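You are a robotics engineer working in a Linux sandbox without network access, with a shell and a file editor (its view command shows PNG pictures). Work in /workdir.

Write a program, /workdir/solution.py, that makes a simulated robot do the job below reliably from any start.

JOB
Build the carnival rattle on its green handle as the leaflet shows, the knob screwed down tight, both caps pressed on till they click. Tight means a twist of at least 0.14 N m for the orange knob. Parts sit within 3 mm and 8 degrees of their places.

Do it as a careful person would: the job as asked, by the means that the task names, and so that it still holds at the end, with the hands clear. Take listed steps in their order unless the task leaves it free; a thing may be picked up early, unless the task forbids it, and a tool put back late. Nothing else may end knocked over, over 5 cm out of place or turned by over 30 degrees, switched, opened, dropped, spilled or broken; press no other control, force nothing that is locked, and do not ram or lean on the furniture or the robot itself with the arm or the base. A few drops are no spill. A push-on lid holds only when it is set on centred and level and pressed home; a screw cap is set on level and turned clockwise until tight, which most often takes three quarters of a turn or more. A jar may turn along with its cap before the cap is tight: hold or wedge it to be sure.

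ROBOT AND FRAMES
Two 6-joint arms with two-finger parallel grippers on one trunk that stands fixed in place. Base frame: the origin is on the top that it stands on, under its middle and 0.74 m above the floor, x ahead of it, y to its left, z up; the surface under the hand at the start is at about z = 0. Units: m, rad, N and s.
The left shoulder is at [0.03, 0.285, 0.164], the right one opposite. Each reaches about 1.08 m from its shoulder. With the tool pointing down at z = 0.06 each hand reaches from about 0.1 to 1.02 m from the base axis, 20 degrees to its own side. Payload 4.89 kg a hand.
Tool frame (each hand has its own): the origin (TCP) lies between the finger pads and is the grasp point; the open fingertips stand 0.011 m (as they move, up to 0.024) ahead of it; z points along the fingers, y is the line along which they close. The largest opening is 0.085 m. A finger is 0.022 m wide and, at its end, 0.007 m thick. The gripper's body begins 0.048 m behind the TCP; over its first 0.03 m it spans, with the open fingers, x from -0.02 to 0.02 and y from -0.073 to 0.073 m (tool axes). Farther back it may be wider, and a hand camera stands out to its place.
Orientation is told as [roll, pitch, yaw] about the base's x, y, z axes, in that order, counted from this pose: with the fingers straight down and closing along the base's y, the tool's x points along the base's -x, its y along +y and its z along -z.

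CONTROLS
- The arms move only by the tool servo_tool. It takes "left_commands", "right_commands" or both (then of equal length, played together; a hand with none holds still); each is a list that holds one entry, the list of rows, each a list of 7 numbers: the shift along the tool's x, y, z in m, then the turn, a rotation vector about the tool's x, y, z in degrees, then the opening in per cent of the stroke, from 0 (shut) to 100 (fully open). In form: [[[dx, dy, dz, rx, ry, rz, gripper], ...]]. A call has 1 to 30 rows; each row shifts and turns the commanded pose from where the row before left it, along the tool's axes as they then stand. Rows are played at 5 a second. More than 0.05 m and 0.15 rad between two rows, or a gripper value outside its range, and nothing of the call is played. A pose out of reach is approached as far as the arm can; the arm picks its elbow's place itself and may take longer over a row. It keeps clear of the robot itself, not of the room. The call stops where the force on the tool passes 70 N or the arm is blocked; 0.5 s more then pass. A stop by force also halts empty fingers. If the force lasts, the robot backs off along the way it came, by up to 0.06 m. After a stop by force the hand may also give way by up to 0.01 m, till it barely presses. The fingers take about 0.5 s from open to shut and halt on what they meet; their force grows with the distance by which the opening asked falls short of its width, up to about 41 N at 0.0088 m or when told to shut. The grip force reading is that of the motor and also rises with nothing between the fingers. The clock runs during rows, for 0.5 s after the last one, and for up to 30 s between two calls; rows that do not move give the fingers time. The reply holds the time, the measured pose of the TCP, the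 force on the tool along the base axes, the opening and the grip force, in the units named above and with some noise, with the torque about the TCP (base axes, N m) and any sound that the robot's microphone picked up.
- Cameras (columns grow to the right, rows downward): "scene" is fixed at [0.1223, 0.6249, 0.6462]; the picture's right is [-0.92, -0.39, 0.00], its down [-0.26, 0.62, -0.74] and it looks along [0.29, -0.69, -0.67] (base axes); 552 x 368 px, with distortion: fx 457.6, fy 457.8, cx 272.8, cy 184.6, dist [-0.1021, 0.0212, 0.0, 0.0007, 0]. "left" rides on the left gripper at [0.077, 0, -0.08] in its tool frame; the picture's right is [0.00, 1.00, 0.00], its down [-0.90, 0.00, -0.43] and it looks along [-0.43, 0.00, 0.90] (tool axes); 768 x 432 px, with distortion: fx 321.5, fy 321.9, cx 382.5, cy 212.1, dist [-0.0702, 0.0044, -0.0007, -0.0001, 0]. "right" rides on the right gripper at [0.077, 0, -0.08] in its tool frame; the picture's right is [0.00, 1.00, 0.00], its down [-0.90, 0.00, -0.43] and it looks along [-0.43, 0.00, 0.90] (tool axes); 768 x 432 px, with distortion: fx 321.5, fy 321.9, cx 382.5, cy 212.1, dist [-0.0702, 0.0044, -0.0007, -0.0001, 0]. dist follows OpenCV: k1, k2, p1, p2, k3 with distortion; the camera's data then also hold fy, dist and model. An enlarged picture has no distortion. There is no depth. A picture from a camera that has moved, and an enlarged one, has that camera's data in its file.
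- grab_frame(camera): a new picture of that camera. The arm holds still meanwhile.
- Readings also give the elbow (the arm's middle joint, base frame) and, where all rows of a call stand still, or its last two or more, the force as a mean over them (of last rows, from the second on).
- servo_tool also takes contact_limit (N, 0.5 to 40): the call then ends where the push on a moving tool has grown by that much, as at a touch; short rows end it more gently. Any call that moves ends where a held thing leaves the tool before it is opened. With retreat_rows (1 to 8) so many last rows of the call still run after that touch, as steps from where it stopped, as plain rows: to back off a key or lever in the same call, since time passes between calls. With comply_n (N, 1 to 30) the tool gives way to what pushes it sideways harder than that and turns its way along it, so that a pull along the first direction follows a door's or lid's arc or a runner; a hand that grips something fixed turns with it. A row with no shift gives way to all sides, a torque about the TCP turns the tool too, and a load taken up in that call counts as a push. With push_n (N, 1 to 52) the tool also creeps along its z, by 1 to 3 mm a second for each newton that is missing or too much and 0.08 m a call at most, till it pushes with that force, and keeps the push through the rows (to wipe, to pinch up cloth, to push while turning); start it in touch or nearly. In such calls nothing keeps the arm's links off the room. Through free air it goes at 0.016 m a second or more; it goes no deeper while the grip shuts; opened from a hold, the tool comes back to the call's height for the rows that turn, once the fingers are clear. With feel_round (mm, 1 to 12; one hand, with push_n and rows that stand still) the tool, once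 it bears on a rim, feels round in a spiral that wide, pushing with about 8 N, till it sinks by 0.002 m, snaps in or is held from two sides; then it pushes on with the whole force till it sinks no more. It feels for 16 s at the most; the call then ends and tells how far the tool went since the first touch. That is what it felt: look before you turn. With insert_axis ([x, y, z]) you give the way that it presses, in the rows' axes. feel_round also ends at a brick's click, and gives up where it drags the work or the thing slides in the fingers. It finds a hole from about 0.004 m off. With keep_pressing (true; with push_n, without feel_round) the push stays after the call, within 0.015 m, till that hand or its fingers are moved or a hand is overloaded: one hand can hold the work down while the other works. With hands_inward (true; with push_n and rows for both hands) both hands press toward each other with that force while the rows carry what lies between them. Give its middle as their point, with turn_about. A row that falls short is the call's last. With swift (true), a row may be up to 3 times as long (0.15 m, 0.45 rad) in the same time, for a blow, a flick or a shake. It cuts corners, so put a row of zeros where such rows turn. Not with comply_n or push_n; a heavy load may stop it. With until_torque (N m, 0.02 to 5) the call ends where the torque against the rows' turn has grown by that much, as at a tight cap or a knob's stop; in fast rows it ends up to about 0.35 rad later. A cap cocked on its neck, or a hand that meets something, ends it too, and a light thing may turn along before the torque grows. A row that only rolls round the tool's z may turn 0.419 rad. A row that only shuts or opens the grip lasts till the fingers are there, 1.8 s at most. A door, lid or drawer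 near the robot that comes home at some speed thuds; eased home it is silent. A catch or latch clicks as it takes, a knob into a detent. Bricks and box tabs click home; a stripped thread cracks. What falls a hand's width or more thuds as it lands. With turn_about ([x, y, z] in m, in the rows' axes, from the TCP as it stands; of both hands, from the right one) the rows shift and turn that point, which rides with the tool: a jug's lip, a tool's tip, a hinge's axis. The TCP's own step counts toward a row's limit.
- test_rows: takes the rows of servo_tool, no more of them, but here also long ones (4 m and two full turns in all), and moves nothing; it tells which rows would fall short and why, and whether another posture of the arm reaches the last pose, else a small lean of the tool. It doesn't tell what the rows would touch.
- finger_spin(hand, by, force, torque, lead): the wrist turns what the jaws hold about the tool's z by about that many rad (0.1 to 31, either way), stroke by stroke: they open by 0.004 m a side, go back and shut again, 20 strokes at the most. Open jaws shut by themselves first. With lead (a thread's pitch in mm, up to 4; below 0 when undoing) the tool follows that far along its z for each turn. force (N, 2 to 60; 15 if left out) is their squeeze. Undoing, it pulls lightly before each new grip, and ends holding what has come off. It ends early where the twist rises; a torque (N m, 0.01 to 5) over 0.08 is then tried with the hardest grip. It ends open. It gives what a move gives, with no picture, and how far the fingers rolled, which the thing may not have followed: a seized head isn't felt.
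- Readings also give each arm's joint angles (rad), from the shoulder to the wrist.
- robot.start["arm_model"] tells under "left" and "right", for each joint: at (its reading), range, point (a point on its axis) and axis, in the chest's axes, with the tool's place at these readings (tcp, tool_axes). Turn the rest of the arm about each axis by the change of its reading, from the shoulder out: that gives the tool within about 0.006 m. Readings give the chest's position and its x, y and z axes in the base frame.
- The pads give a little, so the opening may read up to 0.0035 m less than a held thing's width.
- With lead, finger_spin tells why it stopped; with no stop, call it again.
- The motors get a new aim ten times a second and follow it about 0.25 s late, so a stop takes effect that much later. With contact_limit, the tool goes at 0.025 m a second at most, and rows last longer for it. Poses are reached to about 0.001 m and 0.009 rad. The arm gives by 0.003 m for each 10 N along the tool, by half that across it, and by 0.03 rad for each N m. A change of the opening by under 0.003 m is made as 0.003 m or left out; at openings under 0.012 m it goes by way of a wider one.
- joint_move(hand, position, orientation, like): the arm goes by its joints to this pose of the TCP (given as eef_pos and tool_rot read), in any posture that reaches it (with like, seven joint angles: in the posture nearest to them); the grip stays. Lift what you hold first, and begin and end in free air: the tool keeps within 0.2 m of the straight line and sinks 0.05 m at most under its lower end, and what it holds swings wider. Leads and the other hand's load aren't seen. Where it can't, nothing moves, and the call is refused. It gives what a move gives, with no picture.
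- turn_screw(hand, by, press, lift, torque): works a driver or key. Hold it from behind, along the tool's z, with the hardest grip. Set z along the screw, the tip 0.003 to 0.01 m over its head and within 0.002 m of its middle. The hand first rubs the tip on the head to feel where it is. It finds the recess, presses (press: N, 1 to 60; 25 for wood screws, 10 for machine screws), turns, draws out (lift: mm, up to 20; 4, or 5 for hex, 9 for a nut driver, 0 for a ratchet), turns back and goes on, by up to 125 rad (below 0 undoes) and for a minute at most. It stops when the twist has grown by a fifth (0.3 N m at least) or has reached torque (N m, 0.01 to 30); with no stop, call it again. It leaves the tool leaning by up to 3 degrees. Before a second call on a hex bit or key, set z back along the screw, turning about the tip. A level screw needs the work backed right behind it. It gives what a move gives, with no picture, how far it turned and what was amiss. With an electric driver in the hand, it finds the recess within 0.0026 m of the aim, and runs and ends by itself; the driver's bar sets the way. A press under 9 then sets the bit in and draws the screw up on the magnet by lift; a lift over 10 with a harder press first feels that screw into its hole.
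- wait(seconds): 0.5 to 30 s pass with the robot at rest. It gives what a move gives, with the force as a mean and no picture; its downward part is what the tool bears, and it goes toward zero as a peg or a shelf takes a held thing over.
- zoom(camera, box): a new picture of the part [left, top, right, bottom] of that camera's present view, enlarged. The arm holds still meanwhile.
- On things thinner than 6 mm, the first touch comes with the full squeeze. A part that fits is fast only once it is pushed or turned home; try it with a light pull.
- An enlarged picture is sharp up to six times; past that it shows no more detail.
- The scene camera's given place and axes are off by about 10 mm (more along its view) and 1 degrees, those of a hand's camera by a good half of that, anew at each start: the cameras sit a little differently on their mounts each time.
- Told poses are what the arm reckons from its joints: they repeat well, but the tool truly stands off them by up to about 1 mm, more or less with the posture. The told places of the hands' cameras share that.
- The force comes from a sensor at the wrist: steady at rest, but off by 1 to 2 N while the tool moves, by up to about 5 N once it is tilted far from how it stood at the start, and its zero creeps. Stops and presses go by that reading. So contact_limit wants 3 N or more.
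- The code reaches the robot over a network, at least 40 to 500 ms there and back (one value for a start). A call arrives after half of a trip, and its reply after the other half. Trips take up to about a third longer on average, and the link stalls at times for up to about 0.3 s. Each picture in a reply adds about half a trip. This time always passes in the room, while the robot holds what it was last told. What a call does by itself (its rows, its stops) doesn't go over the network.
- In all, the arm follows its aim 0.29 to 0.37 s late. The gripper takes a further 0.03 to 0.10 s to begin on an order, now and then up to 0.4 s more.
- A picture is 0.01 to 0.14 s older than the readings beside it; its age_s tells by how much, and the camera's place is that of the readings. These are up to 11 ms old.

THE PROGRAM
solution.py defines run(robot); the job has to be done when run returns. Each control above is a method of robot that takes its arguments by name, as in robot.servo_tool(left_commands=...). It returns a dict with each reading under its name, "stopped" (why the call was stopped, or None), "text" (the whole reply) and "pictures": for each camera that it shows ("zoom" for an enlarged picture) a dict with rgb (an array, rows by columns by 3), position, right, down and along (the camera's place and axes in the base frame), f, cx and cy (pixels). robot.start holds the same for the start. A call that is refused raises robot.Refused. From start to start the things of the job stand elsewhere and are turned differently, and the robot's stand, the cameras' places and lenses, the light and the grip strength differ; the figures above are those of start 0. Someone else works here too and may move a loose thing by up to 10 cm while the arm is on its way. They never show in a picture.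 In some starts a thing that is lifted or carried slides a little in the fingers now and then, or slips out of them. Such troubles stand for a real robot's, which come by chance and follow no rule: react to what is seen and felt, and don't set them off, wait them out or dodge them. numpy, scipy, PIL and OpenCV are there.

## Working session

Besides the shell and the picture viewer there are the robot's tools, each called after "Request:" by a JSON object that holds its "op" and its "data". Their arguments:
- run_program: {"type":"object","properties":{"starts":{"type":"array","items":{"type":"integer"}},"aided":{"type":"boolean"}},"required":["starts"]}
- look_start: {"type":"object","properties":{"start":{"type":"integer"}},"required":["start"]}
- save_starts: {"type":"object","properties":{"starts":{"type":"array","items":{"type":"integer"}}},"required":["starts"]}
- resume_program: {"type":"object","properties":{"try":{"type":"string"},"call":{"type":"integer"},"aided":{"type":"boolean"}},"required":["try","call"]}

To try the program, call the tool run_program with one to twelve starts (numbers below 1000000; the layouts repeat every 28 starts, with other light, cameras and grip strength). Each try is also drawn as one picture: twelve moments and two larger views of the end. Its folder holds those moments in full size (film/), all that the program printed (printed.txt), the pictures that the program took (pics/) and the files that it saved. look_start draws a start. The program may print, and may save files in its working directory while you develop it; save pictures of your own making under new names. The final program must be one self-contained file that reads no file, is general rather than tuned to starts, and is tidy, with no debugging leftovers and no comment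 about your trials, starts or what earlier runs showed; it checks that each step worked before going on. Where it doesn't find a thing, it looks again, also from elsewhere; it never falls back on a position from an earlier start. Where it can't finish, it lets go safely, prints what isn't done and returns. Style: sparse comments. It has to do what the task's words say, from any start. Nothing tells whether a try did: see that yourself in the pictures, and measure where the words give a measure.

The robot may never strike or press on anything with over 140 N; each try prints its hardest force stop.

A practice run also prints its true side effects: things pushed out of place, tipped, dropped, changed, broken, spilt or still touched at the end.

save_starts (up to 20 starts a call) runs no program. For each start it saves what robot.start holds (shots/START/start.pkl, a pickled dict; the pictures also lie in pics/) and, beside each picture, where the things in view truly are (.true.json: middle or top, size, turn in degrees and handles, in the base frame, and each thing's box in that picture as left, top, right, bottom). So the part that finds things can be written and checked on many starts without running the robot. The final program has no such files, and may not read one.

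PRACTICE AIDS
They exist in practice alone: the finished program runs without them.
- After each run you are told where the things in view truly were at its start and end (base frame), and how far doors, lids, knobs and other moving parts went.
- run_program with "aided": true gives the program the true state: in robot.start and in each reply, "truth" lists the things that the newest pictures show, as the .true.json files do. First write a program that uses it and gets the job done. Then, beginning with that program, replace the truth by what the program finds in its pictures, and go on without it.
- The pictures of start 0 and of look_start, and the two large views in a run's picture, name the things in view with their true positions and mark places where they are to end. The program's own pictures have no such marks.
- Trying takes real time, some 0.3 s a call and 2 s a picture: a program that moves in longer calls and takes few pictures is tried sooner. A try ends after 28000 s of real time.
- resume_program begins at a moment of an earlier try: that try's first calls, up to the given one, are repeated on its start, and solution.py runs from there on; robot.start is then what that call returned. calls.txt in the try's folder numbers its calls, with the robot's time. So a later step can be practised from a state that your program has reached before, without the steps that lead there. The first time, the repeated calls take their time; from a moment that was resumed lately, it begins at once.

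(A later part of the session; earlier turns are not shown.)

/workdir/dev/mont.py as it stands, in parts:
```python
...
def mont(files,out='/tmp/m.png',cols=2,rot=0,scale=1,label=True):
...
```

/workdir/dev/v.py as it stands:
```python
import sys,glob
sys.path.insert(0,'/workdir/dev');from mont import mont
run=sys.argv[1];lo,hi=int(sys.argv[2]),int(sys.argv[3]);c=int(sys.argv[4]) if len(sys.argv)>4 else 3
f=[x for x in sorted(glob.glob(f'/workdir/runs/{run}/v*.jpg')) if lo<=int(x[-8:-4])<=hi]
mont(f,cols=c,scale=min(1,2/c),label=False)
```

Request:
{"op": "run_program", "data": {"starts": [0,1,2,3,4,6]}}

```text
start 0: the program ran to its end; ended at 298 s after 154 calls; force stops 0; side effects: ra tongue is still touched; picture: runs/018_start0/film.png
truly, at the start (base frame, m): blue side plate middle [0.368, 0.122, 0.04], turned -90.0 degrees; yellow cog middle [0.288, -0.091, 0.023], turned -177.0 degrees; purple slotted block middle [0.269, 0.228, 0.023], turned -84.0 degrees; thin wooden tongue middle [0.368, -0.07, 0.026], turned -90.0 degrees; red checked side plate middle [0.368, -0.258, 0.022], turned -90.0 degrees; white washer middle [0.298, -0.205, 0.021], turned -90.0 degrees; orange knob middle [0.319, -0.248, 0.02], turned 16.0 degrees; pink cap middle [0.347, 0.002, 0.017], turned 171.0 degrees; pink cap middle [0.316, 0.002, 0.017], turned 161.0 degrees; rattle leaflet middle [0.549, 0.009, 0.133], turned -92.0 degrees; rattle handle middle [0.238, -0.015, 0.082], turned -90.0 degrees
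truly, at the end (base frame, m): blue side plate middle [0.239, -0.073, 0.117], turned -90.0 degrees; yellow cog middle [0.238, -0.015, 0.114], turned 90.0 degrees; purple slotted block middle [0.239, -0.132, 0.114], turned -88.0 degrees; thin wooden tongue middle [0.238, -0.095, 0.194], turned -88.0 degrees; red checked side plate middle [0.368, -0.258, 0.022], turned -90.0 degrees; white washer middle [0.298, -0.205, 0.021], turned -90.0 degrees; orange knob middle [0.319, -0.248, 0.02], turned 16.0 degrees; pink cap middle [0.347, 0.002, 0.017], turned 171.0 degrees; pink cap middle [0.316, 0.002, 0.017], turned 161.0 degrees; rattle handle middle [0.238, -0.015, 0.082], turned -90.0 degrees; rattle work board middle [0.293, -0.07, 0.05], turned -90.0 degrees; rattle leaflet middle [0.549, 0.009, 0.133], turned -92.0 degrees
[123] Trying again: the tongue did not go on
[132] Trying again: the tongue did not go on
[140] Trying again: the tongue did not go on
[152] Trying again: the tongue did not go on
[154] Not done: the tongue is not fitted
[154] end 298 s, cpu 10

start 1: the program ran to its end; ended at 205 s after 113 calls; force stops 0; side effects: none; picture: runs/018_start1/film.png
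truly, at the start (base frame, m): blue side plate middle [0.418, 0.272, 0.04], turned -90.0 degrees; yellow cog middle [0.352, 0.177, 0.023], turned -134.0 degrees; purple slotted block middle [0.306, 0.312, 0.023], turned 103.0 degrees; thin wooden tongue middle [0.418, 0.08, 0.026], turned -90.0 degrees; red checked side plate middle [0.418, -0.108, 0.022], turned -90.0 degrees; white washer middle [0.348, -0.055, 0.021], turned -90.0 degrees; orange knob middle [0.35, 0.097, 0.02], turned -142.0 degrees; pink cap middle [0.312, -0.014, 0.017], turned 174.0 degrees; pink cap middle [0.344, -0.017, 0.017], turned -61.0 degrees; rattle leaflet middle [0.604, 0.121, 0.133], turned -93.0 degrees; rattle handle middle [0.288, 0.135, 0.082], turned -90.0 degrees; rattle work board middle [0.343, 0.08, 0.05], turned -90.0 degrees
truly, at the end (base frame, m): blue side plate middle [0.418, 0.272, 0.04], turned -90.0 degrees; yellow cog middle [0.352, 0.177, 0.023], turned -134.0 degrees; purple slotted block middle [0.306, 0.312, 0.023], turned 103.0 degrees; thin wooden tongue middle [0.418, 0.08, 0.026], turned -90.0 degrees; red checked side plate middle [0.418, -0.108, 0.022], turned -90.0 degrees; white washer middle [0.348, -0.055, 0.021], turned -90.0 degrees; orange knob middle [0.287, -0.095, 0.02], turned -121.0 degrees; pink cap middle [0.312, -0.014, 0.017], turned 174.0 degrees; pink cap middle [0.338, -0.135, 0.017], turned -60.0 degrees; rattle work board middle [0.343, 0.08, 0.05], turned -90.0 degrees; rattle handle middle [0.288, 0.135, 0.082], turned -90.0 degrees; rattle leaflet middle [0.604, 0.121, 0.133], turned -93.0 degrees; red tape gun middle [0.187, -0.686, 0.029], turned 10.0 degrees; folded teal t-shirt middle [0.313, -0.455, 0.031], turned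 -89.0 degrees; carton leaflet middle [0.527, -0.97, 0.133], turned -90.0 degrees; folded teal t-shirt middle [0.323, -0.451, 0.01], turned -91.0 degrees
[78] Trying again: the second cap is no longer where it was
[89] Trying again: the second cap is no longer where it was
[100] Trying again: the second cap is no longer where it was
[111] Trying again: the second cap is no longer where it was
[113] Not done: the second cap is not fitted
[113] end 205 s, cpu 18

start 2: the program ran to its end; ended at 545 s after 267 calls; force stops 0; side effects: ra knob is still touched; picture: runs/018_start2/film.png
truly, at the start (base frame, m): blue side plate middle [0.418, 0.172, 0.04], turned -90.0 degrees; yellow cog middle [0.288, 0.174, 0.023], turned -131.0 degrees; purple slotted block middle [0.479, -0.04, 0.019], turned -90.0 degrees; thin wooden tongue middle [0.418, -0.02, 0.026], turned -90.0 degrees; red checked side plate middle [0.418, -0.208, 0.022], turned -90.0 degrees; white washer middle [0.348, -0.155, 0.021], turned -90.0 degrees; orange knob middle [0.339, -0.083, 0.02], turned 52.0 degrees; pink cap middle [0.35, 0.056, 0.017], turned 154.0 degrees; pink cap middle [0.283, -0.21, 0.017], turned -90.0 degrees; rattle leaflet middle [0.617, 0.07, 0.133], turned -93.0 degrees; rattle handle middle [0.288, 0.035, 0.082], turned -90.0 degrees; rattle work board middle [0.343, -0.02, 0.05], turned -90.0 degrees; teal painting t-shirt middle [0.57, -0.514, 0.036], its own corners (two of the hem, then the upper outer ends) [[0.649, -0.51, 0.005], [0.577, -0.518, 0.005], [0.521, -0.416, 0.005], [0.625, -0.591, 0.005]], the middle of its top edge [0.486, -0.491, 0.009], 20% lying open; shirt basket middle [0.573, -0.505, 0.045], turned 90.0 degrees
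truly, at the end (base frame, m): blue side plate middle [0.286, -0.023, 0.233], turned -93.0 degrees; yellow cog middle [0.289, 0.035, 0.232], turned -95.0 degrees; purple slotted block middle [0.284, -0.084, 0.227], turned -93.0 degrees; thin wooden tongue middle [0.286, -0.035, 0.228], turned -93.0 degrees; red checked side plate middle [0.286, -0.023, 0.245], turned -93.0 degrees; white washer middle [0.289, 0.035, 0.252], turned -49.0 degrees; orange knob middle [0.289, 0.035, 0.264], turned 120.0 degrees; pink cap middle [0.348, 0.135, 0.017], turned 124.0 degrees; pink cap middle [0.283, -0.21, 0.017], turned -90.0 degrees; rattle handle middle [0.289, 0.035, 0.199], turned -95.0 degrees; rattle work board middle [0.343, -0.02, 0.05], turned -90.0 degrees; rattle leaflet middle [0.617, 0.07, 0.133], turned -93.0 degrees; folded teal t-shirt middle [0.313, -0.555, 0.031], turned -89.0 degrees; folded teal t-shirt middle [0.323, -0.551, 0.01], turned -91.0 degrees; teal painting t-shirt middle [0.57, -0.514, 0.036], its own corners (two of the hem, then the upper outer ends) [[0.649, -0.51, 0.005], [0.577, -0.518, 0.005], [0.521, -0.416, 0.005], [0.625, -0.591, 0.005]], the middle of its top edge [0.486, -0.491, 0.009], 20% lying open; red tape gun middle [0.187, -0.786, 0.029], turned 10.0 degrees
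[77] Trying again: the right arm did not arrive: None
[244] Trying again: the knob did not come tight
[257] Trying again: the place for the knob is not seen as it should be
[261] Trying again: the place for the knob is not seen as it should be
[265] Trying again: the place for the knob is not seen as it should be
[267] Not done: the knob is not fitted
[267] end 545 s, cpu 15

start 3: the program ran to its end; ended at 582 s after 274 calls; force stops 0; side effects: ra knob is still touched; picture: runs/018_start3/film.png
truly, at the start (base frame, m): blue side plate middle [0.418, 0.122, 0.04], turned -90.0 degrees; yellow cog middle [0.29, 0.094, 0.023], turned -89.0 degrees; purple slotted block middle [0.348, 0.183, 0.023], turned 108.0 degrees; thin wooden tongue middle [0.418, -0.07, 0.026], turned -90.0 degrees; red checked side plate middle [0.418, -0.258, 0.022], turned -90.0 degrees; white washer middle [0.348, -0.205, 0.021], turned -90.0 degrees; orange knob middle [0.279, -0.104, 0.02], turned -10.0 degrees; pink cap middle [0.259, 0.045, 0.017], turned -109.0 degrees; pink cap middle [0.379, -0.027, 0.017], turned -173.0 degrees; teal painting t-shirt middle [0.57, -0.564, 0.036], its own corners (two of the hem, then the upper outer ends) [[0.649, -0.56, 0.005], [0.577, -0.568, 0.005], [0.521, -0.466, 0.005], [0.625, -0.641, 0.005]], the middle of its top edge [0.486, -0.541, 0.009], 20% lying open; shirt basket middle [0.573, -0.555, 0.045], turned 90.0 degrees; rattle leaflet middle [0.603, -0.056, 0.133], turned -86.0 degrees; rattle handle middle [0.288, -0.015, 0.082], turned -90.0 degrees
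truly, at the end (base frame, m): blue side plate middle [0.286, -0.072, 0.232], turned -92.0 degrees; yellow cog middle [0.289, -0.014, 0.232], turned -94.0 degrees; purple slotted block middle [0.284, -0.132, 0.226], turned -93.0 degrees; thin wooden tongue middle [0.287, -0.085, 0.227], turned -93.0 degrees; red checked side plate middle [0.287, -0.072, 0.244], turned -92.0 degrees; white washer middle [0.289, -0.014, 0.252], turned -47.0 degrees; orange knob middle [0.289, -0.014, 0.264], turned -30.0 degrees; pink cap middle [0.258, 0.155, 0.017], turned -109.0 degrees; pink cap middle [0.379, -0.027, 0.017], turned -173.0 degrees; rattle handle middle [0.289, -0.013, 0.199], turned -94.0 degrees; rattle work board middle [0.343, -0.07, 0.05], turned -90.0 degrees; rattle leaflet middle [0.603, -0.056, 0.133], turned -86.0 degrees
[132] Trying again: the left arm did not arrive: stopped in row 12 (left hand): the held thing left the tool; the commanded pose is now the measured one
[189] tongue confirm 0.98 [0.89 0.59 2.16]
[250] Trying again: the knob did not come tight
[264] Trying again: the place for the knob is not seen as it should be
[268] Trying again: the place for the knob is not seen as it should be
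[272] Trying again: the place for the knob is not seen as it should be
[274] Not done: the knob is not fitted
[274] end 582 s, cpu 17

start 4: the program ran to its end; ended at 142 s after 71 calls; force stops 0; side effects: ra cap0 is still touched; picture: runs/018_start4/film.png
truly, at the start (base frame, m): blue side plate middle [0.418, 0.172, 0.04], turned -90.0 degrees; yellow cog middle [0.256, 0.164, 0.023], turned -95.0 degrees; purple slotted block middle [0.273, 0.242, 0.023], turned -140.0 degrees; thin wooden tongue middle [0.418, -0.02, 0.026], turned -90.0 degrees; red checked side plate middle [0.418, -0.208, 0.022], turned -90.0 degrees; white washer middle [0.348, -0.155, 0.021], turned -90.0 degrees; orange knob middle [0.364, 0.009, 0.02], turned 80.0 degrees; pink cap middle [0.353, -0.054, 0.017], turned -14.0 degrees; pink cap middle [0.284, -0.045, 0.017], turned 54.0 degrees; rattle leaflet middle [0.6, 0.055, 0.133], turned -92.0 degrees; rattle handle middle [0.288, 0.035, 0.082], turned -90.0 degrees; rattle work board middle [0.343, -0.02, 0.05], turned -90.0 degrees
truly, at the end (base frame, m): blue side plate middle [0.418, 0.172, 0.04], turned -90.0 degrees; yellow cog middle [0.256, 0.164, 0.023], turned -95.0 degrees; purple slotted block middle [0.273, 0.242, 0.023], turned -140.0 degrees; thin wooden tongue middle [0.418, -0.02, 0.026], turned -90.0 degrees; red checked side plate middle [0.418, -0.208, 0.022], turned -90.0 degrees; white washer middle [0.348, -0.155, 0.021], turned -90.0 degrees; orange knob middle [0.337, 0.146, 0.02], turned 90.0 degrees; pink cap middle [0.29, -0.185, 0.136], turned -14.0 degrees; pink cap middle [0.284, -0.045, 0.017], turned 54.0 degrees; rattle work board middle [0.343, -0.02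, 0.05], turned -90.0 degrees; rattle handle middle [0.288, 0.035, 0.082], turned -90.0 degrees; folded teal t-shirt middle [0.313, -0.555, 0.031], turned -89.0 degrees; rattle leaflet middle [0.6, 0.055, 0.133], turned -92.0 degrees; folded teal t-shirt middle [0.323, -0.551, 0.01], turned -91.0 degrees; shirt basket middle [0.573, -0.505, 0.045], turned 90.0 degrees; teal painting t-shirt middle [0.57, -0.514, 0.036], its own corners (two of the hem, then the upper outer ends) [[0.649, -0.51, 0.005], [0.577, -0.518, 0.005], [0.521, -0.416, 0.005], [0.625, -0.591, 0.005]], the middle of its top edge [0.486, -0.491, 0.009], 20% lying open
[69] Trying again: the first cap is not seen in the fingers
[71] s().get('experiment', _run)(_Spy(robot))
    ~~~~~~~~~~~~~~~~~~~~~~~~~~~~~~~~~^^^^^^^^^^^^^
  File "solution.py", line 1213, in run
    Job(robot).build()
    ~~~~~~~~~~~~~~~~^^
  File "solution.py", line 1205, in build
    self.persist(self.clear_site, part)
    ~~~~~~~~~~~~^^^^^^^^^^^^^^^^^^^^^^^
  File "solution.py", line 1190, in persist
    return step(part)
  File "solution.py", line 1290, in g
    r = f(self, *a, **k)
  File "solution.py", line 1173, in clear_site
    if min([p.cost for p in self.picks(part, True, things, 8)], default=9) > 1.2:
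                            ~~~~~~~~~~^^^^^^^^^^^^^^^^^^^^^^^
  File "solution.py", line 912, in picks
    top = apply(part.T, part.shape.points[::8])
  File "solution.py", line 42, in apply
    return np.asarray(P, float) @ T[:3, :3].T + T[:3, 3]
                                  ~^^^^^^^^
TypeError: 'NoneType' object is not subscriptable

[71] end 142 s, cpu 6

start 6: the program ran to its end; ended at 284 s after 140 calls; force stops 0; side effects: none; picture: runs/018_start6/film.png
truly, at the start (base frame, m): blue side plate middle [0.318, 0.122, 0.04], turned -90.0 degrees; yellow cog middle [0.199, 0.081, 0.023], turned -122.0 degrees; thin wooden tongue middle [0.318, -0.07, 0.026], turned -90.0 degrees; red checked side plate middle [0.318, -0.258, 0.022], turned -90.0 degrees; white washer middle [0.248, -0.205, 0.021], turned -90.0 degrees; orange knob middle [0.154, -0.272, 0.02], turned 106.0 degrees; pink cap middle [0.249, 0.087, 0.017], turned 155.0 degrees; pink cap middle [0.286, -0.1, 0.017], turned -166.0 degrees; rattle leaflet middle [0.509, -0.159, 0.133], turned -83.0 degrees; teal painting t-shirt middle [0.47, -0.564, 0.036], its own corners (two of the hem, then the upper outer ends) [[0.549, -0.56, 0.005], [0.477, -0.568, 0.005], [0.421, -0.466, 0.005], [0.525, -0.641, 0.005]], the middle of its top edge [0.386, -0.541, 0.009], 20% lying open; shirt basket middle [0.473, -0.555, 0.045], turned 90.0 degrees
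truly, at the end (base frame, m): blue side plate middle [0.188, -0.074, 0.117], turned -90.0 degrees; yellow cog middle [0.188, -0.016, 0.114], turned -90.0 degrees; purple slotted block middle [0.188, -0.134, 0.114], turned -90.0 degrees; thin wooden tongue middle [0.318, -0.07, 0.026], turned -90.0 degrees; red checked side plate middle [0.318, -0.258, 0.022], turned -90.0 degrees; white washer middle [0.248, -0.205, 0.021], turned -90.0 degrees; orange knob middle [0.154, -0.272, 0.02], turned 106.0 degrees; pink cap middle [0.249, 0.087, 0.017], turned 155.0 degrees; pink cap middle [0.286, -0.1, 0.017], turned -166.0 degrees; rattle handle middle [0.188, -0.015, 0.082], turned -90.0 degrees; rattle work board middle [0.243, -0.07, 0.05], turned -90.0 degrees; rattle leaflet middle [0.509, -0.159, 0.133], turned -83.0 degrees; teal painting t-shirt middle [0.47, -0.564, 0.036], its own corners (two of the hem, then the upper outer ends) [[0.549, -0.56, 0.005], [0.477, -0.568, 0.005], [0.421, -0.466, 0.005], [0.525, -0.641, 0.005]], the middle of its top edge [0.386, -0.541, 0.009], 20% lying open; shirt basket middle [0.473, -0.555, 0.045], turned 90.0 degrees; folded teal t-shirt middle [0.213, -0.605, 0.031], turned -89.0 degrees; folded teal t-shirt middle [0.223, -0.601, 0.01], turned -91.0 degrees
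[57] Trying again: the blue plate did not go on
[65] Trying again: the blue plate did not go on
[116] Trying again: the block did not go on
[129] Trying again: the left arm did not arrive: None
[132] Trying again: the left arm did not arrive: None
[135] Trying again: the left arm did not arrive: None
[138] Trying again: the left arm did not arrive: None
[140] Not done: the tongue is not fitted
[140] end 284 s, cpu 9
```

```bash
cd /workdir && cat > dev/l.sh <<'E'
#!/bin/bash
# run lo hi
awk -v lo=$2 -v hi=$3 '{n=substr($1,2)+0; if(n>=lo && n<=hi) print}' /workdir/runs/$1/log.txt | sed -e 's/array//g; s/  */ /g; s/\[ /[/g; s/contact_limit/cl/; s/; the commanded pose is now the measured one//g' | cut -c1-${4:-190}
E
chmod +x dev/l.sh; dev/l.sh 018_start0 95 133; echo; dev/l.sh 018_start2 240 246 300; python3 dev/v.py 018_start0 95 135 3
```

```text
[95 192s] fit 95 line_up:block/sight_guide:block:blue plate 0.98 282 (([57.88, 0.08, 99.38]), ([0.04, -0.1 , -0.24]))
[95 192s] >>> measure_hold
[96 192s] fit 96 line_up:block/measure_hold 0.89 417 (([117.43, 0.48, 196.09]), ([-0.33, -0.15, -0.19]))
[96 192s] held [0.21 0.12 16.58] axis [0.04 0.15]
[97 194s] servo l 3 p [237.8 -132.5 171.8] r [0.3 0.1 -90.3] F [0. 0.2 0. ] M [-0.04 -0.01 0.03] w 0.0381 
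[98 196s] servo l 4 p [237.5 -132.7 172.6] r [0.3 0.1 -90.4] F [0.2 -0.1 -0.5] M [0.02 0.01 0.01] w 0.0381 
[99 198s] servo l 4 p [236.7 -132.8 172.4] r [0.3 0.2 -90.1] F [0.7 -0.3 0. ] M [0.04 0.09 0. ] w 0.0381 
[100 199s] servo l 4 p [237. -132.5 172.3] r [-0.1 0. -90.5] F [0.1 -0.1 -0.1] M [0.02 0.01 0. ] w 0.0381 
[100 199s] >> slip_on:block
[101 205s] servo l 22 {'cl': 10} p [237.4 -132.4 132.5] r [-0.1 0. -90.5] F [0.4 -0.1 0.3] M [0.02 0.05 0. ] w 0.0381 
[102 206s] servo l 2 {'cl': 10} p [237.5 -132.4 132. ] r [-0.1 0. -90.5] F [0.5 0.1 0.6] M [0. 0.04 0. ] w 0.0381 
[102 206s] >>> release
[103 207s] servo l 2 p [237.5 -132.4 132. ] r [-0.1 0. -90.5] F [0.1 0.3 0.5] M [-0.03 0.01 0. ] w 0.0465 
[104 209s] servo l 5 p [237.1 -132.4 151.7] r [-0.1 0. -90.5] F [0.5 -0.1 -0.4] M [0.02 0.05 -0.01] w 0.0465 
[105 211s] servo l 3 p [237.1 -132.4 202.1] r [-0.1 0. -90.5] F [0.2 -0.2 0.2] M [0.03 -0.01 -0.04] w 0.0465 
[105 211s] >> confirm:block
[106 211s] fit 106 fit:block/confirm:block 0.95 456 (([118.07, -0.08, 115. ]), ([0.01, -0.09, -0.42]))
[106 211s] > scan
[106 211s] > fit:tongue
[106 211s] >> plan:tongue
[107 218s] servo l 29 p [420.1 679.8 380.5] r [0.1 0. -0.1] F [0.3 0. 0.1] M [0.01 0.02 0. ] w 0.0465 
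[108 218s] plan right cost 0.15 pick 90 lean 0 put 90 open 0.010000000000000002
[108 218s] >> pick:tongue
[109 220s] servo r 2 p [420.4 -680. 378.7] r [0.3 0.2 -0.1] F [0. 0.7 0.3] M [-0.1 0. 0. ] w 0.0129 
[110 225s] servo r 24 p [367.1 -57.4 113.7] r [-0.3 0.2 90. ] F [-0.2 0.9 0.8] M [-0.13 -0.04 0.02] w 0.0129 
[111 228s] servo r 10 {'cl': 6} p [367.2 -57.7 70.4] r [-0.3 0.2 90. ] F [-0.2 0. 0.7] M [0. -0.03 0.01] w 0.0129 
[111 228s] >>> identify:tongue
[112 228s] fit 112 pick:tongue/identify:tongue 0.79 343 (([56.12, 130.74, 26.1 ]), ([0.18, 0.02, 0.1 ]))
[113 230s] servo r 4 p [367.8 -58. 71.3] r [0. -0.2 90.3] F [-0.4 1.2 1.3] M [-0.17 -0.07 0. ] w 0.0129 
[114 233s] servo r 10 {'cl': 6} p [367.6 -57.8 45.1] r [0. -0.2 90.3] F [0.5 0.5 1.2] M [-0.07 0.07 0.01] w 0.0129 
[115 235s] servo r 2 p [367.6 -57.8 45.2] r [0. -0.2 90.3] F [0.4 0.2 1.3] M [-0.02 0.06 0.02] w 0.0027 
[116 237s] servo r 6 p [367.7 -57.8 66.3] r [-0.2 0.1 89.9] F [-0.3 0.8 -0.1] M [-0.11 -0.06 -0.01] w 0.0027 
[117 238s] servo r 4 p [367.9 -57.8 115.7] r [-0.2 0.1 89.9] F [-0.7 0.6 0.1] M [-0.09 -0.11 0. ] w 0.0027 
[117 238s] >> line_up:tongue
[117 238s] >>> sight_guide:tongue:block
[118 241s] servo r 8 p [256.6 -73.4 214.4] r [0.2 -0.2 89.9] F [0.6 1. 0.3] M [-0.13 0.08 -0.01] w 0.0027 
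[119 241s] fit 119 line_up:tongue/sight_guide:tongue:block 0.83 252 (([119.34, 0.4 , 114.88]), ([0.02, -0.09, -0.32]))
[119 241s] >>> measure_hold
[120 241s] fit 120 line_up:tongue/measure_hold 0.93 247 (([76.38, 19.05, 196.96]), ([0.34, -11.37, -0.32]))
[120 241s] held [17.44 0.09 16.93] axis [-11.52 0.5 ]
[121 244s] servo r 4 p [238.5 -73.1 163.2] r [0.4 -11.6 89.9] F [-0.4 1.2 0.8] M [-0.19 -0.05 0.02] w 0.0027 
[122 245s] servo r 4 p [238.4 -73.2 163.4] r [0.5 -11.5 90. ] F [-0.5 1. 0.9] M [-0.15 -0.06 0.01] w 0.0027 
[122 245s] >> slip_on:tongue
[123 249s] servo r 16 {'cl': 10} p [238.8 -72.9 146.8] r [0.2 -12. 90.1] F [-0.8 0.2 2.9] M [-0.04 -0.08 0.02] w 0.0027 stopped in row 13 (right hand): the force on the tool changed by as mu
[123 249s] TROUBLE the tongue did not go on
[123 249s] PRINT Trying again: the tongue did not go on
[123 249s] > recover
[124 250s] servo r 5 p [238.4 -77.4 165.7] r [0.5 -11.3 90.1] F [0. 0.8 0.2] M [-0.11 -0.02 0.02] w 0.0027 
[125 252s] servo r 3 p [238.8 -87.2 215.1] r [0.5 -11.3 90.1] F [0. 0.7 0.2] M [-0.09 -0.01 0.01] w 0.0027 
[125 252s] > fit:tongue
[125 252s] >> line_up:tongue
[125 252s] >>> sight_guide:tongue:block
[126 254s] servo r 3 p [202.8 -102.4 210.5] r [0.7 -11.8 89.5] F [0.1 1.3 0.1] M [-0.18 0.01 0.02] w 0.0027 
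[127 254s] fit 127 line_up:tongue/sight_guide:tongue:block 0.81 387 (([119.14, 0.81, 114.73]), ([-0.02, -0.17, 0.15]))
[127 254s] >>> measure_hold
[128 254s] fit 128 line_up:tongue/measure_hold 0.89 249 (([101.53, -34.84, 190.45]), ([-0.16, 0.36, -0.84]))
[128 254s] held [17.26 -0.07 16.43] axis [-11.37 0.52]
[129 256s] servo r 4 p [237.8 -73.4 162.5] r [0.6 -11.5 90.6] F [0.2 1.2 0.8] M [-0.18 0.03 0.03] w 0.0027 
[130 258s] servo r 4 p [238.2 -72.9 162.4] r [0.7 -11.4 90.6] F [0. 0.8 0.4] M [-0.11 -0.03 0.02] w 0.0027 
[131 260s] servo r 4 p [238.1 -73.1 162.5] r [0.7 -11.4 90.6] F [-0.5 1.2 1. ] M [-0.17 -0.06 0. ] w 0.0027 
[131 260s] >> slip_on:tongue
[132 263s] servo r 16 {'cl': 10} p [238.7 -72.9 146.8] r [0.3 -11.9 90.8] F [-0.5 0.9 1.9] M [-0.11 -0.05 0.02] w 0.0027 stopped in row 13 (right hand): the force on the tool changed by as m
[132 263s] TROUBLE the tongue did not go on
[132 263s] PRINT Trying again: the tongue did not go on
[132 263s] > recover
[133 265s] servo r 5 p [238.2 -77.5 165.9] r [0.2 -11.7 90.8] F [-0.4 0.3 -0.3] M [-0.02 -0.05 -0.01] w 0.0027 

[240 439s] servo l 4 {'push_n': 6} p [288.6 34.1 167.9] r [0. 0. -45.2] F [0.4 0.7 5.6] M [0.04 0.07 0. ] w 0.0281 
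[241 504s] finge l 0 {'hand': 'left', 'by': 31, 'force': 15, 'torque': 0.25, 'lead': 1} p [288.1 34.9 165.8] r [-0.3 -0.3 165. ] F [0.2 -0.7 0.8] M [0.11 0. -0.01] w 0.042 fingers rolled: 18.326 | strokes: 7
[241 504s] >>> release
[242 505s] servo l 2 p [288.1 34.9 165.8] r [-0.3 -0.3 165. ] F [0.3 -0.5 0.6] M [0.07 0.01 -0.01] w 0.0499 
[243 507s] servo l 5 p [288.6 35.1 186. ] r [-0.3 -0.3 165. ] F [-0.1 -0.1 0.4] M [0. -0.05 -0.03] w 0.0499 
[244 508s] servo l 3 p [288.4 35. 235.8] r [-0.2 -0.1 165. ] F [0.5 -0.6 0.4] M [0.08 0.04 -0.02] w 0.0499 
[244 508s] TROUBLE the knob did not come tight
[244 508s] PRINT Trying again: the knob did not come tight
[244 508s] > recover
[245 510s] servo l 5 p [289. 35.3 256.1] r [-0.2 -0.1 165. ] F [0.2 -0.5 0.9] M [0.08 0.01 -0.03] w 0.0499 
[246 512s] servo l 3 p [288.9 35.1 305.6] r [-0.2 -0.1 165. ] F [0.5 -0.3 0.2] M [0.03 0.04 0. ] w 0.0499 
[246 512s] > scan
[246 512s] > fit:knob
[246 512s] >> plan:knob
```

View /tmp/m.png

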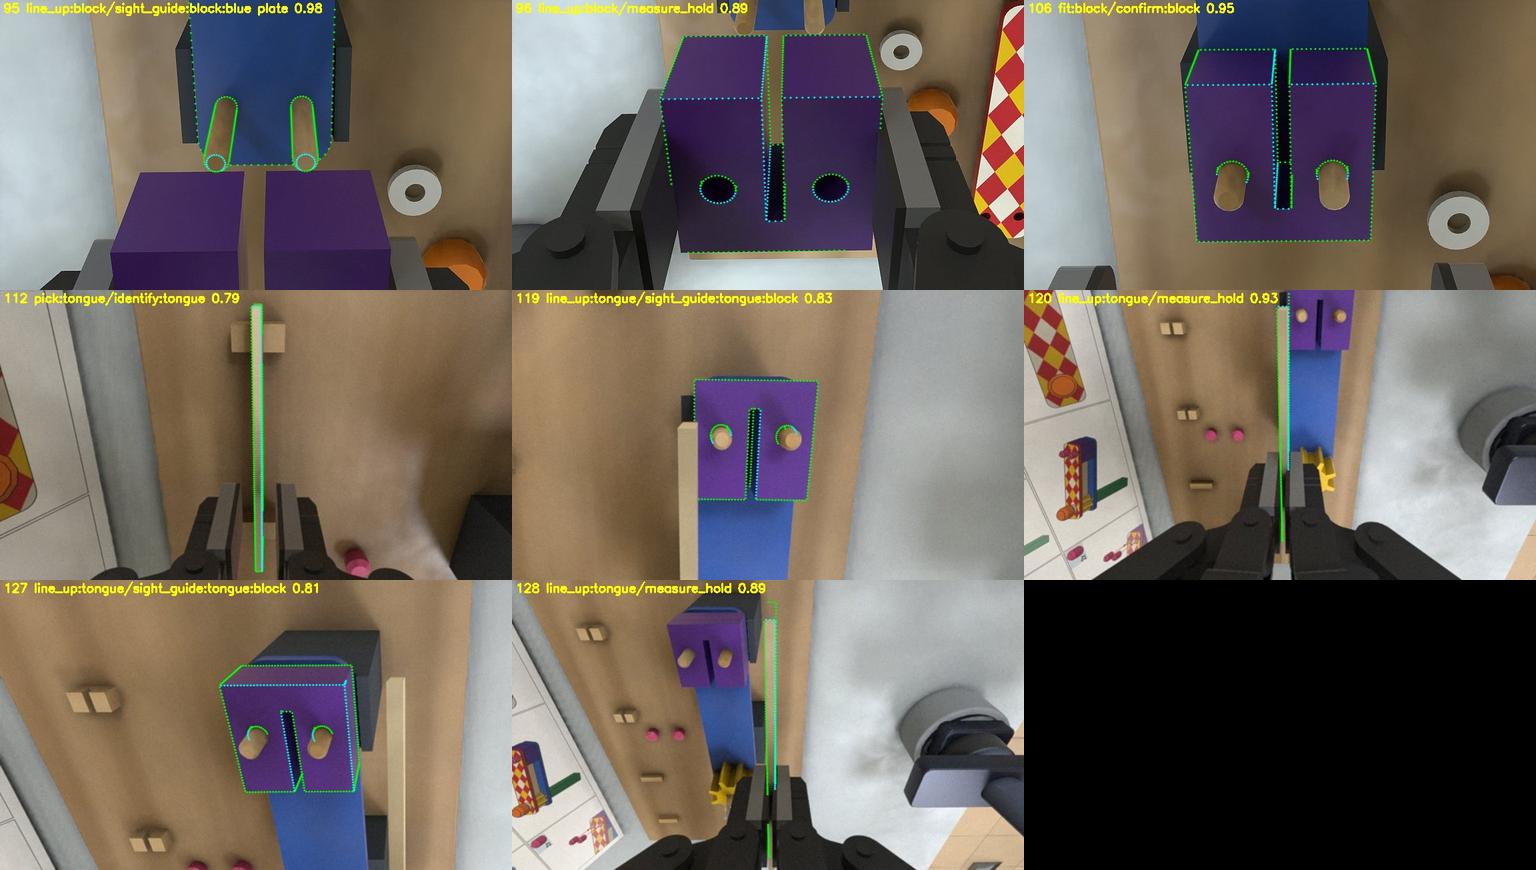

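```bash
cd /workdir && for s in 0 1 2 3 4 6; do echo "start $s"; grep -A1 -E 'fit [0-9]+ .*measure_hold' runs/018_start$s/log.txt | grep -v '^--' | paste - - | sed -E 's/.* fit ([0-9]+) [a-z_]*:?([a-z ]*)\/measure_hold ([0-9.]+) .*(held.*|TROUBLE.*|>.*)/\1 \2 \3 \4/' | cut -c1-110; done; dev/l.sh 018_start3 122 150; dev/l.sh 018_start6 50 58;  dev/l.sh 018_start6 125 130; dev/l.sh 018_start2 74 78
```

```text
start 0
52 blue plate 0.9 held [-0.25  0.07 16.01] axis [0.16 0.22]
75 cog 0.92 held [-0.08 -0.06 16.97] axis [-0.06 -0.1 ]
96 block 0.89 held [ 0.21  0.12 16.58] axis [0.04 0.15]
120 tongue 0.93 held [17.44  0.09 16.93] axis [-11.52   0.5 ]
128 tongue 0.89 held [17.26 -0.07 16.43] axis [-11.37   0.52]
137 tongue 0.89 held [17.64 -0.01 15.49] axis [-12.08   0.63]
145 tongue 0.89 held [17.42 -0.05 15.22] axis [-11.59   0.61]
start 1
51  0.89 held [-0.26  0.18 18.08] axis [ 0.56 -0.01]
68  0.69 held [-0.05  0.3  21.82] axis [ 7.31 -0.83]
start 2
51  0.82 held [-2.   -0.04 15.82] axis [-13.77  -0.11]
70  0.84 held [ 1.73  0.08 19.45] axis [14.38  0.01]
91  0.63 held [-0.02  0.06 20.62] axis [0.64 0.02]
108 blue plate 0.85 held [-0.19 -0.1  15.99] axis [0.31 0.03]
126 cog 0.86 held [ 0.23  0.01 11.96] axis [-0.17  0.06]
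148 block 0.93 held [-0.25  0.09 16.59] axis [ 0.16 -0.22]
169 tongue 0.82 held [15.32 -0.   18.6 ] axis [0.19 0.04]
194 checked plate 0.96 held [ 0.27  0.05 15.86] axis [-0.06  0.1 ]
213 washer 0.69 held [-1.12  0.11 23.02] axis [ 1.86 -0.18]
235 knob 0.84 held [ 0.02  0.04 18.2 ] axis [0.35 0.07]
start 3
52  0.9 held [ 4.47  0.02 18.05] axis [6.68 0.25]
69  0.83 held [-1.03  0.15 22.44] axis [-5.82 -0.02]
87 blue plate 0.76 held [ 0.43  0.46 18.39] axis [-3.24  0.07]
114 cog 0.9 held [ 0.05  0.09 16.83] axis [-0.14 -0.23]
152 block 0.93 held [ 0.13  0.02 17.24] axis [-0.04 -0.03]
174 tongue 0.88 held [13.27 -0.09 16.96] axis [ 0.36 -0.31]
203 checked plate 0.96 held [-0.02 -0.04 16.52] axis [-0.11  0.26]
221 washer 0.69 held [-0.9  0.1 22. ] axis [1.6  0.05]
242 knob 0.96 held [ 0.11  0.09 17.95] axis [ 0.48 -0.02]
start 4
50  0.96 held [-0.61  0.32 17.89] axis [0.6  0.09]
69  0.5 > recover
start 6
51 blue plate 0.91 held [15.27 -0.21 16.33] axis [0.14 0.48]
62 blue plate 0.91 held [15.3  -0.32 16.45] axis [1.52 0.3 ]
70 blue plate 0.95 held [15.28 -0.3  16.45] axis [2.06 0.44]
91 cog 0.86 held [ 0.22 -0.11 16.76] axis [-0.48  0.23]
112 block 0.89 held [ 0.38 -0.1  17.9 ] axis [ 1.75 -0.01]
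121 block 0.89 held [ 0.45 -0.11 21.99] axis [ 4.5  -0.06]
[122 237s] plan left cost 0.41 pick -162 lean 0 put 0 open 0.010000000000000002
[122 237s] >> pick:block
[123 239s] servo l 2 p [288. -14.8 199.6] r [-0.1 -0.3 -44.9] F [0.4 -0.3 0. ] M [0.01 0.06 -0.02] w 0.0467 
[124 244s] servo l 21 p [347. 182.7 109.3] r [0. -0.2 -161.7] F [0.2 0. 0.2] M [-0.03 0.03 0.02] w 0.0467 
[125 247s] servo l 10 {'cl': 6} p [347. 182.8 66.1] r [0. -0.2 -161.7] F [0.4 -0.1 0.2] M [-0.02 0.04 0. ] w 0.0467 
[125 247s] >>> identify:block
[126 247s] fit 126 pick:block/identify:block 1.0 373 (([-197.88, 60.22, 23.89]), ([-0.07, 0.05, -161.83]))
[127 249s] servo l 4 p [347.5 183.1 66.4] r [-0.1 0.3 -161.7] F [0.2 -0.4 0.2] M [0.04 0.03 0.01] w 0.0467 
[128 252s] servo l 10 {'cl': 6} p [347.7 183. 40.4] r [0.1 -0.2 -161.7] F [0.1 0.6 0.7] M [-0.11 -0.01 0.01] w 0.0467 
[129 254s] servo l 2 p [347.6 183. 40.4] r [0. -0.2 -161.7] F [0. 0.6 1. ] M [-0.11 0.01 0.02] w 0.0358 
[130 256s] servo l 6 p [347.4 183.1 60.1] r [0.1 -0.2 -161.7] F [-0.1 0. -0.6] M [-0.02 -0.01 -0.02] w 0.0358 
[131 257s] servo l 4 p [347.4 183.1 110.6] r [-0.1 0.2 -161.7] F [0. -0.3 -0.5] M [0.02 -0.01 -0.03] w 0.0358 
[131 257s] >> line_up:block
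[131 257s] >>> sight_guide:block:blue plate
[132 260s] servo l 27 p [337.2 68.6 214.3] r [0.2 0.2 -103.4] F [0.1 0.2 0.3] M [-0.07 0.03 -0.02] w 0.0 stopped in row 12 (left hand): the held thing left the tool heard: thud | stopped in 
[132 260s] TROUBLE the left arm did not arrive: stopped in row 12 (left hand): the held thing left the tool
[132 260s] PRINT Trying again: the left arm did not arrive: stopped in row 12 (left hand): the held thing left the tool
[132 260s] > recover
[133 262s] servo l 5 p [337. 68.7 234. ] r [0.2 0.1 -103.4] F [-0.1 0.2 -0.3] M [-0.03 -0.02 0. ] w 0.0 
[134 264s] servo l 3 p [336.9 68.5 284.1] r [0.3 0.1 -103.4] F [0. -0.1 -0.1] M [-0.01 0.01 -0.01] w 0.0 
[134 264s] > scan
[135 266s] servo l 2 p [336.9 68.5 283.9] r [0.2 0.1 -103.4] F [0.2 -0.1 -0.2] M [-0.01 0.04 -0.01] w 0.0848 
[136 270s] servo l 16 p [389.6 -62.3 284.3] r [0. 21.7 -0.1] F [1.8 0. 0.8] M [-0.05 0.2 -0.01] w 0.0848 
[137 270s] >> identify:block
[138 270s] fit 138 scan/identify:block 0.84 481 (([-112.46, 52.17, 23.72]), ([0.01, -0.01, -118.29]))
[138 270s] > fit:block
[138 270s] >> plan:block
[139 270s] plan left cost 0.16 pick -118 lean 0 put 0 open 0.010000000000000002
[139 270s] >> pick:block
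[140 273s] servo l 2 p [389.6 -62.3 284.3] r [0. 21.7 -0.1] F [1.7 -0.3 1.1] M [-0.01 0.16 -0.03] w 0.0461 
[141 278s] servo l 22 p [339.6 97.8 110.6] r [-0.1 -0.3 -118.2] F [0.3 -0.2 0.3] M [-0.01 0.02 0.05] w 0.0461 
[142 281s] servo l 10 {'cl': 6} p [339.3 97.4 66.6] r [0. 0.1 -118.2] F [0.1 0.3 0.8] M [-0.03 0.02 0.02] w 0.0461 
[142 281s] >>> identify:block
[143 281s] fit 143 pick:block/identify:block 1.0 373 (([-112.56, 52.72, 23.84]), ([-0.09, 0.05, -118.39]))
[144 283s] servo l 4 p [339.9 98.2 66.1] r [0. 0.1 -118.2] F [0.7 -0.1 0.4] M [-0.02 0.1 -0.01] w 0.0461 
[145 285s] servo l 4 p [340.6 97.7 67. ] r [0. 0.1 -118.3] F [0.3 0.3 0.2] M [-0.06 0.03 0.01] w 0.0461 
[146 288s] servo l 10 {'cl': 6} p [340.7 97.9 40.6] r [0. 0.1 -118.3] F [0.4 0. 0.1] M [-0.03 0.06 0.02] w 0.0461 
[147 290s] servo l 2 p [340.7 97.9 40.8] r [-0.1 0.1 -118.3] F [0.5 -0.2 0.6] M [-0.01 0.07 0.02] w 0.0358 
[148 292s] servo l 5 p [340.7 97.8 60.6] r [0. 0.1 -118.3] F [0.4 -0.1 -0.2] M [-0.03 0.06 -0.01] w 0.0358 
[149 294s] servo l 4 p [340.6 97.9 110.4] r [0. 0.1 -118.3] F [-0.1 0.3 -0.3] M [-0.05 -0.02 0.02] w 0.0358 
[149 294s] >> line_up:block
[149 294s] >>> sight_guide:block:blue plate
[150 299s] servo l 21 p [318.8 -133.5 214.4] r [0. 0.2 0.1] F [0.5 0.2 0.1] M [-0.06 0.08 -0.01] w 0.0358 
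[50 104s] fit 50 line_up:blue plate/sight_guide:blue plate 0.86 146 (([0.13, -0.2 , 0.07]), ([0. , 0.03, 0.01]))
[50 104s] >>> measure_hold
[51 104s] fit 51 line_up:blue plate/measure_hold 0.91 290 (([58.24, 35.57, 187.75]), ([-0.08, -0.14, -0.1 ]))
[51 104s] held [15.27 -0.21 16.33] axis [0.14 0.48]
[52 108s] servo l 3 p [188.4 -87.9 172.2] r [0.5 0.1 -89.1] F [0. 0.4 0.6] M [-0.06 -0.03 0. ] w 0.0375 
[53 109s] servo l 4 p [188.3 -89.2 173.1] r [0.5 0.1 -89.2] F [0.3 -0.1 0.4] M [0.01 0.05 0. ] w 0.0375 
[54 111s] servo l 4 p [188.6 -88.9 172.7] r [0.5 0.1 -89.3] F [-0.1 -0.4 0.5] M [0.06 -0.03 0. ] w 0.0375 
[55 113s] servo l 4 p [188.6 -88.8 172.4] r [0.4 0. -89.3] F [0.3 0.3 0.6] M [-0.05 0.03 0.01] w 0.0375 
[55 113s] >> slip_on:blue plate
[56 120s] servo l 30 {'cl': 10} p [188.7 -88.9 119.4] r [0.6 -0.2 -89.3] F [-0.6 1.3 6. ] M [-0.09 -0.09 0.01] w 0.0375 
[57 122s] servo l 3 {'cl': 10} p [188.5 -88.7 118.3] r [0.8 -0.3 -89.3] F [-0.4 0.4 1.3] M [0. -0.06 0.02] w 0.0375 stopped in row 3 (left hand): the force on the tool changed by as much as 
[57 122s] TROUBLE the blue plate did not go on
[57 122s] PRINT Trying again: the blue plate did not go on
[57 122s] > recover
[58 124s] servo l 6 p [188.3 -88.7 137.9] r [0.8 -0.4 -89.3] F [0. -0.1 -0.9] M [0.01 -0.01 0. ] w 0.0375 
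[125 264s] servo l 2 p [188.2 -137. 137. ] r [0.2 4.7 -89.9] F [0.4 0.1 0.6] M [-0.03 0.03 -0.01] w 0.0464 
[126 266s] servo l 5 p [188.1 -138.6 157.2] r [0.2 4.7 -89.9] F [0.3 0. 0.1] M [-0.02 0.02 -0.02] w 0.0464 
[127 268s] servo l 3 p [188.3 -142.4 207.6] r [0.2 4.7 -89.9] F [-0.1 0.2 0.1] M [-0.04 -0.03 -0.02] w 0.0464 
[127 268s] >> confirm:block
[128 268s] fit 128 fit:block/confirm:block 0.88 422 (([119.16, 0.15, 115.21]), ([0.82, 0.09, 0.19]))
[128 268s] > scan
[128 268s] > fit:tongue
[128 268s] >> plan:tongue
[129 270s] servo l 29 p [188.2 -142.3 230.7] r [0.2 4.6 -89.9] F [0.1 -0.4 0.3] M [0.05 0.01 -0.01] w 0.0464 
[129 270s] TROUBLE the left arm did not arrive: None
[129 270s] PRINT Trying again: the left arm did not arrive: None
[129 270s] > recover
[130 271s] servo l 5 p [188.1 -142.3 230.3] r [0.2 4.7 -89.9] F [0. -0.1 0.6] M [0. -0.01 -0.01] w 0.0464 
[74 137s] servo r 5 p [345.3 243.5 58. ] r [-0.1 14.6 45.1] F [0. 0.6 -0.3] M [-0.08 0.02 0. ] w 0.036 
[75 139s] servo r 3 p [354.3 251.6 106.8] r [-0.1 14.6 45.1] F [0.1 0. -0.7] M [0. 0.04 0. ] w 0.036 
[75 139s] > scan
[75 139s] > clear_site:first cap
[75 139s] > scan
[75 139s] > clear_site:second cap
[75 139s] >> set_aside:second cap
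[75 139s] >>> plan:second cap
[76 141s] servo r 30 p [354.5 250. 359.8] r [0.2 14.2 45.1] F [-0.1 0.5 -0.2] M [-0.05 0.01 0.03] w 0.036 
[77 143s] servo r 3 p [382.8 222.9 358.9] r [-0.2 13.8 43. ] F [-0.2 1.1 -0.3] M [-0.15 -0.01 0.04] w 0.036 
[77 143s] TROUBLE the right arm did not arrive: None
[77 143s] PRINT Trying again: the right arm did not arrive: None
[77 143s] > recover
[78 145s] servo r 6 p [385.9 225.1 377. ] r [-0.1 13.5 43. ] F [-0.4 0.1 -0.5] M [-0.01 0. 0.01] w 0.036 
```

```bash
cd /workdir && dev/l.sh 018_start1 55 90 150 | grep -E 'fit|plan|held'; dev/l.sh 018_start4 55 70 150| grep -E 'fit|plan|held'; python3 - <<'E'
import sys,glob
sys.path.insert(0,'/workdir/dev');from mont import mont
f=[x for x in sorted(glob.glob('/workdir/runs/018_start1/v*.jpg')) if 58<=int(x[-8:-4])<=90]+[x for x in sorted(glob.glob('/workdir/runs/018_start4/v*.jpg')) if 55<=int(x[-8:-4])<=90]+['/workdir/runs/018_start2/v0091.jpg','/workdir/runs/018_start2/v0126.jpg']
mont(f,cols=3,scale=2/3,label=False)
E
```

```text
[56 94s] >>> plan:first cap
[57 94s] plan left cost 0.36 pick -45 lean 6 put -45 open 0.009999999999999998
[61 103s] fit 61 pick:first cap/identify:first cap 0.64 146 (([151.82, 55.95, 17.36]), ([-0. , -0.03, -0. ]))
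[68 116s] fit 68 put_down/measure_hold 0.69 127 (([270.59, 50.81, 66.29]), ([1.23, -0.62, 0.06]))
[68 116s] held [-0.05 0.3 21.82] axis [7.31 -0.83]
[73 124s] >>> plan:second cap
[74 124s] plan left cost 1.22 pick -90 lean 6 put -60 open 0.009999999999999998
[78 134s] fit 78 pick:second cap/identify:second cap 0.47 80 (([149.01, 24.14, 17.08]), ([0. , -0.03, -0. ]))
[84 145s] fit 84 scan/identify:second cap 0.79 116 (([148.17, 24.01, 17.05]), ([-0. , -0.01, -0. ]))
[84 145s] >>> plan:second cap
[85 145s] plan left cost 1.28 pick -90 lean 6 put -60 open 0.009999999999999998
[89 157s] fit 89 pick:second cap/identify:second cap 0.45 79 (([149.12, 24.16, 17.09]), ([0.01, -0.03, -0. ]))
[55 104s] >>> plan:first cap
[57 110s] plan right cost 0.0 pick 45 lean 0 put 45 open 0.009999999999999998
[61 122s] fit 61 pick:first cap/identify:first cap 0.61 146 (([90.69, 64.5 , 17.41]), ([0.02, 0.01, -0. ]))
[69 137s] fit 69 put_down/measure_hold 0.5 128 (([220.22, 0.36, 66.63]), ([-0.39, -0.13, 0. ]))
```

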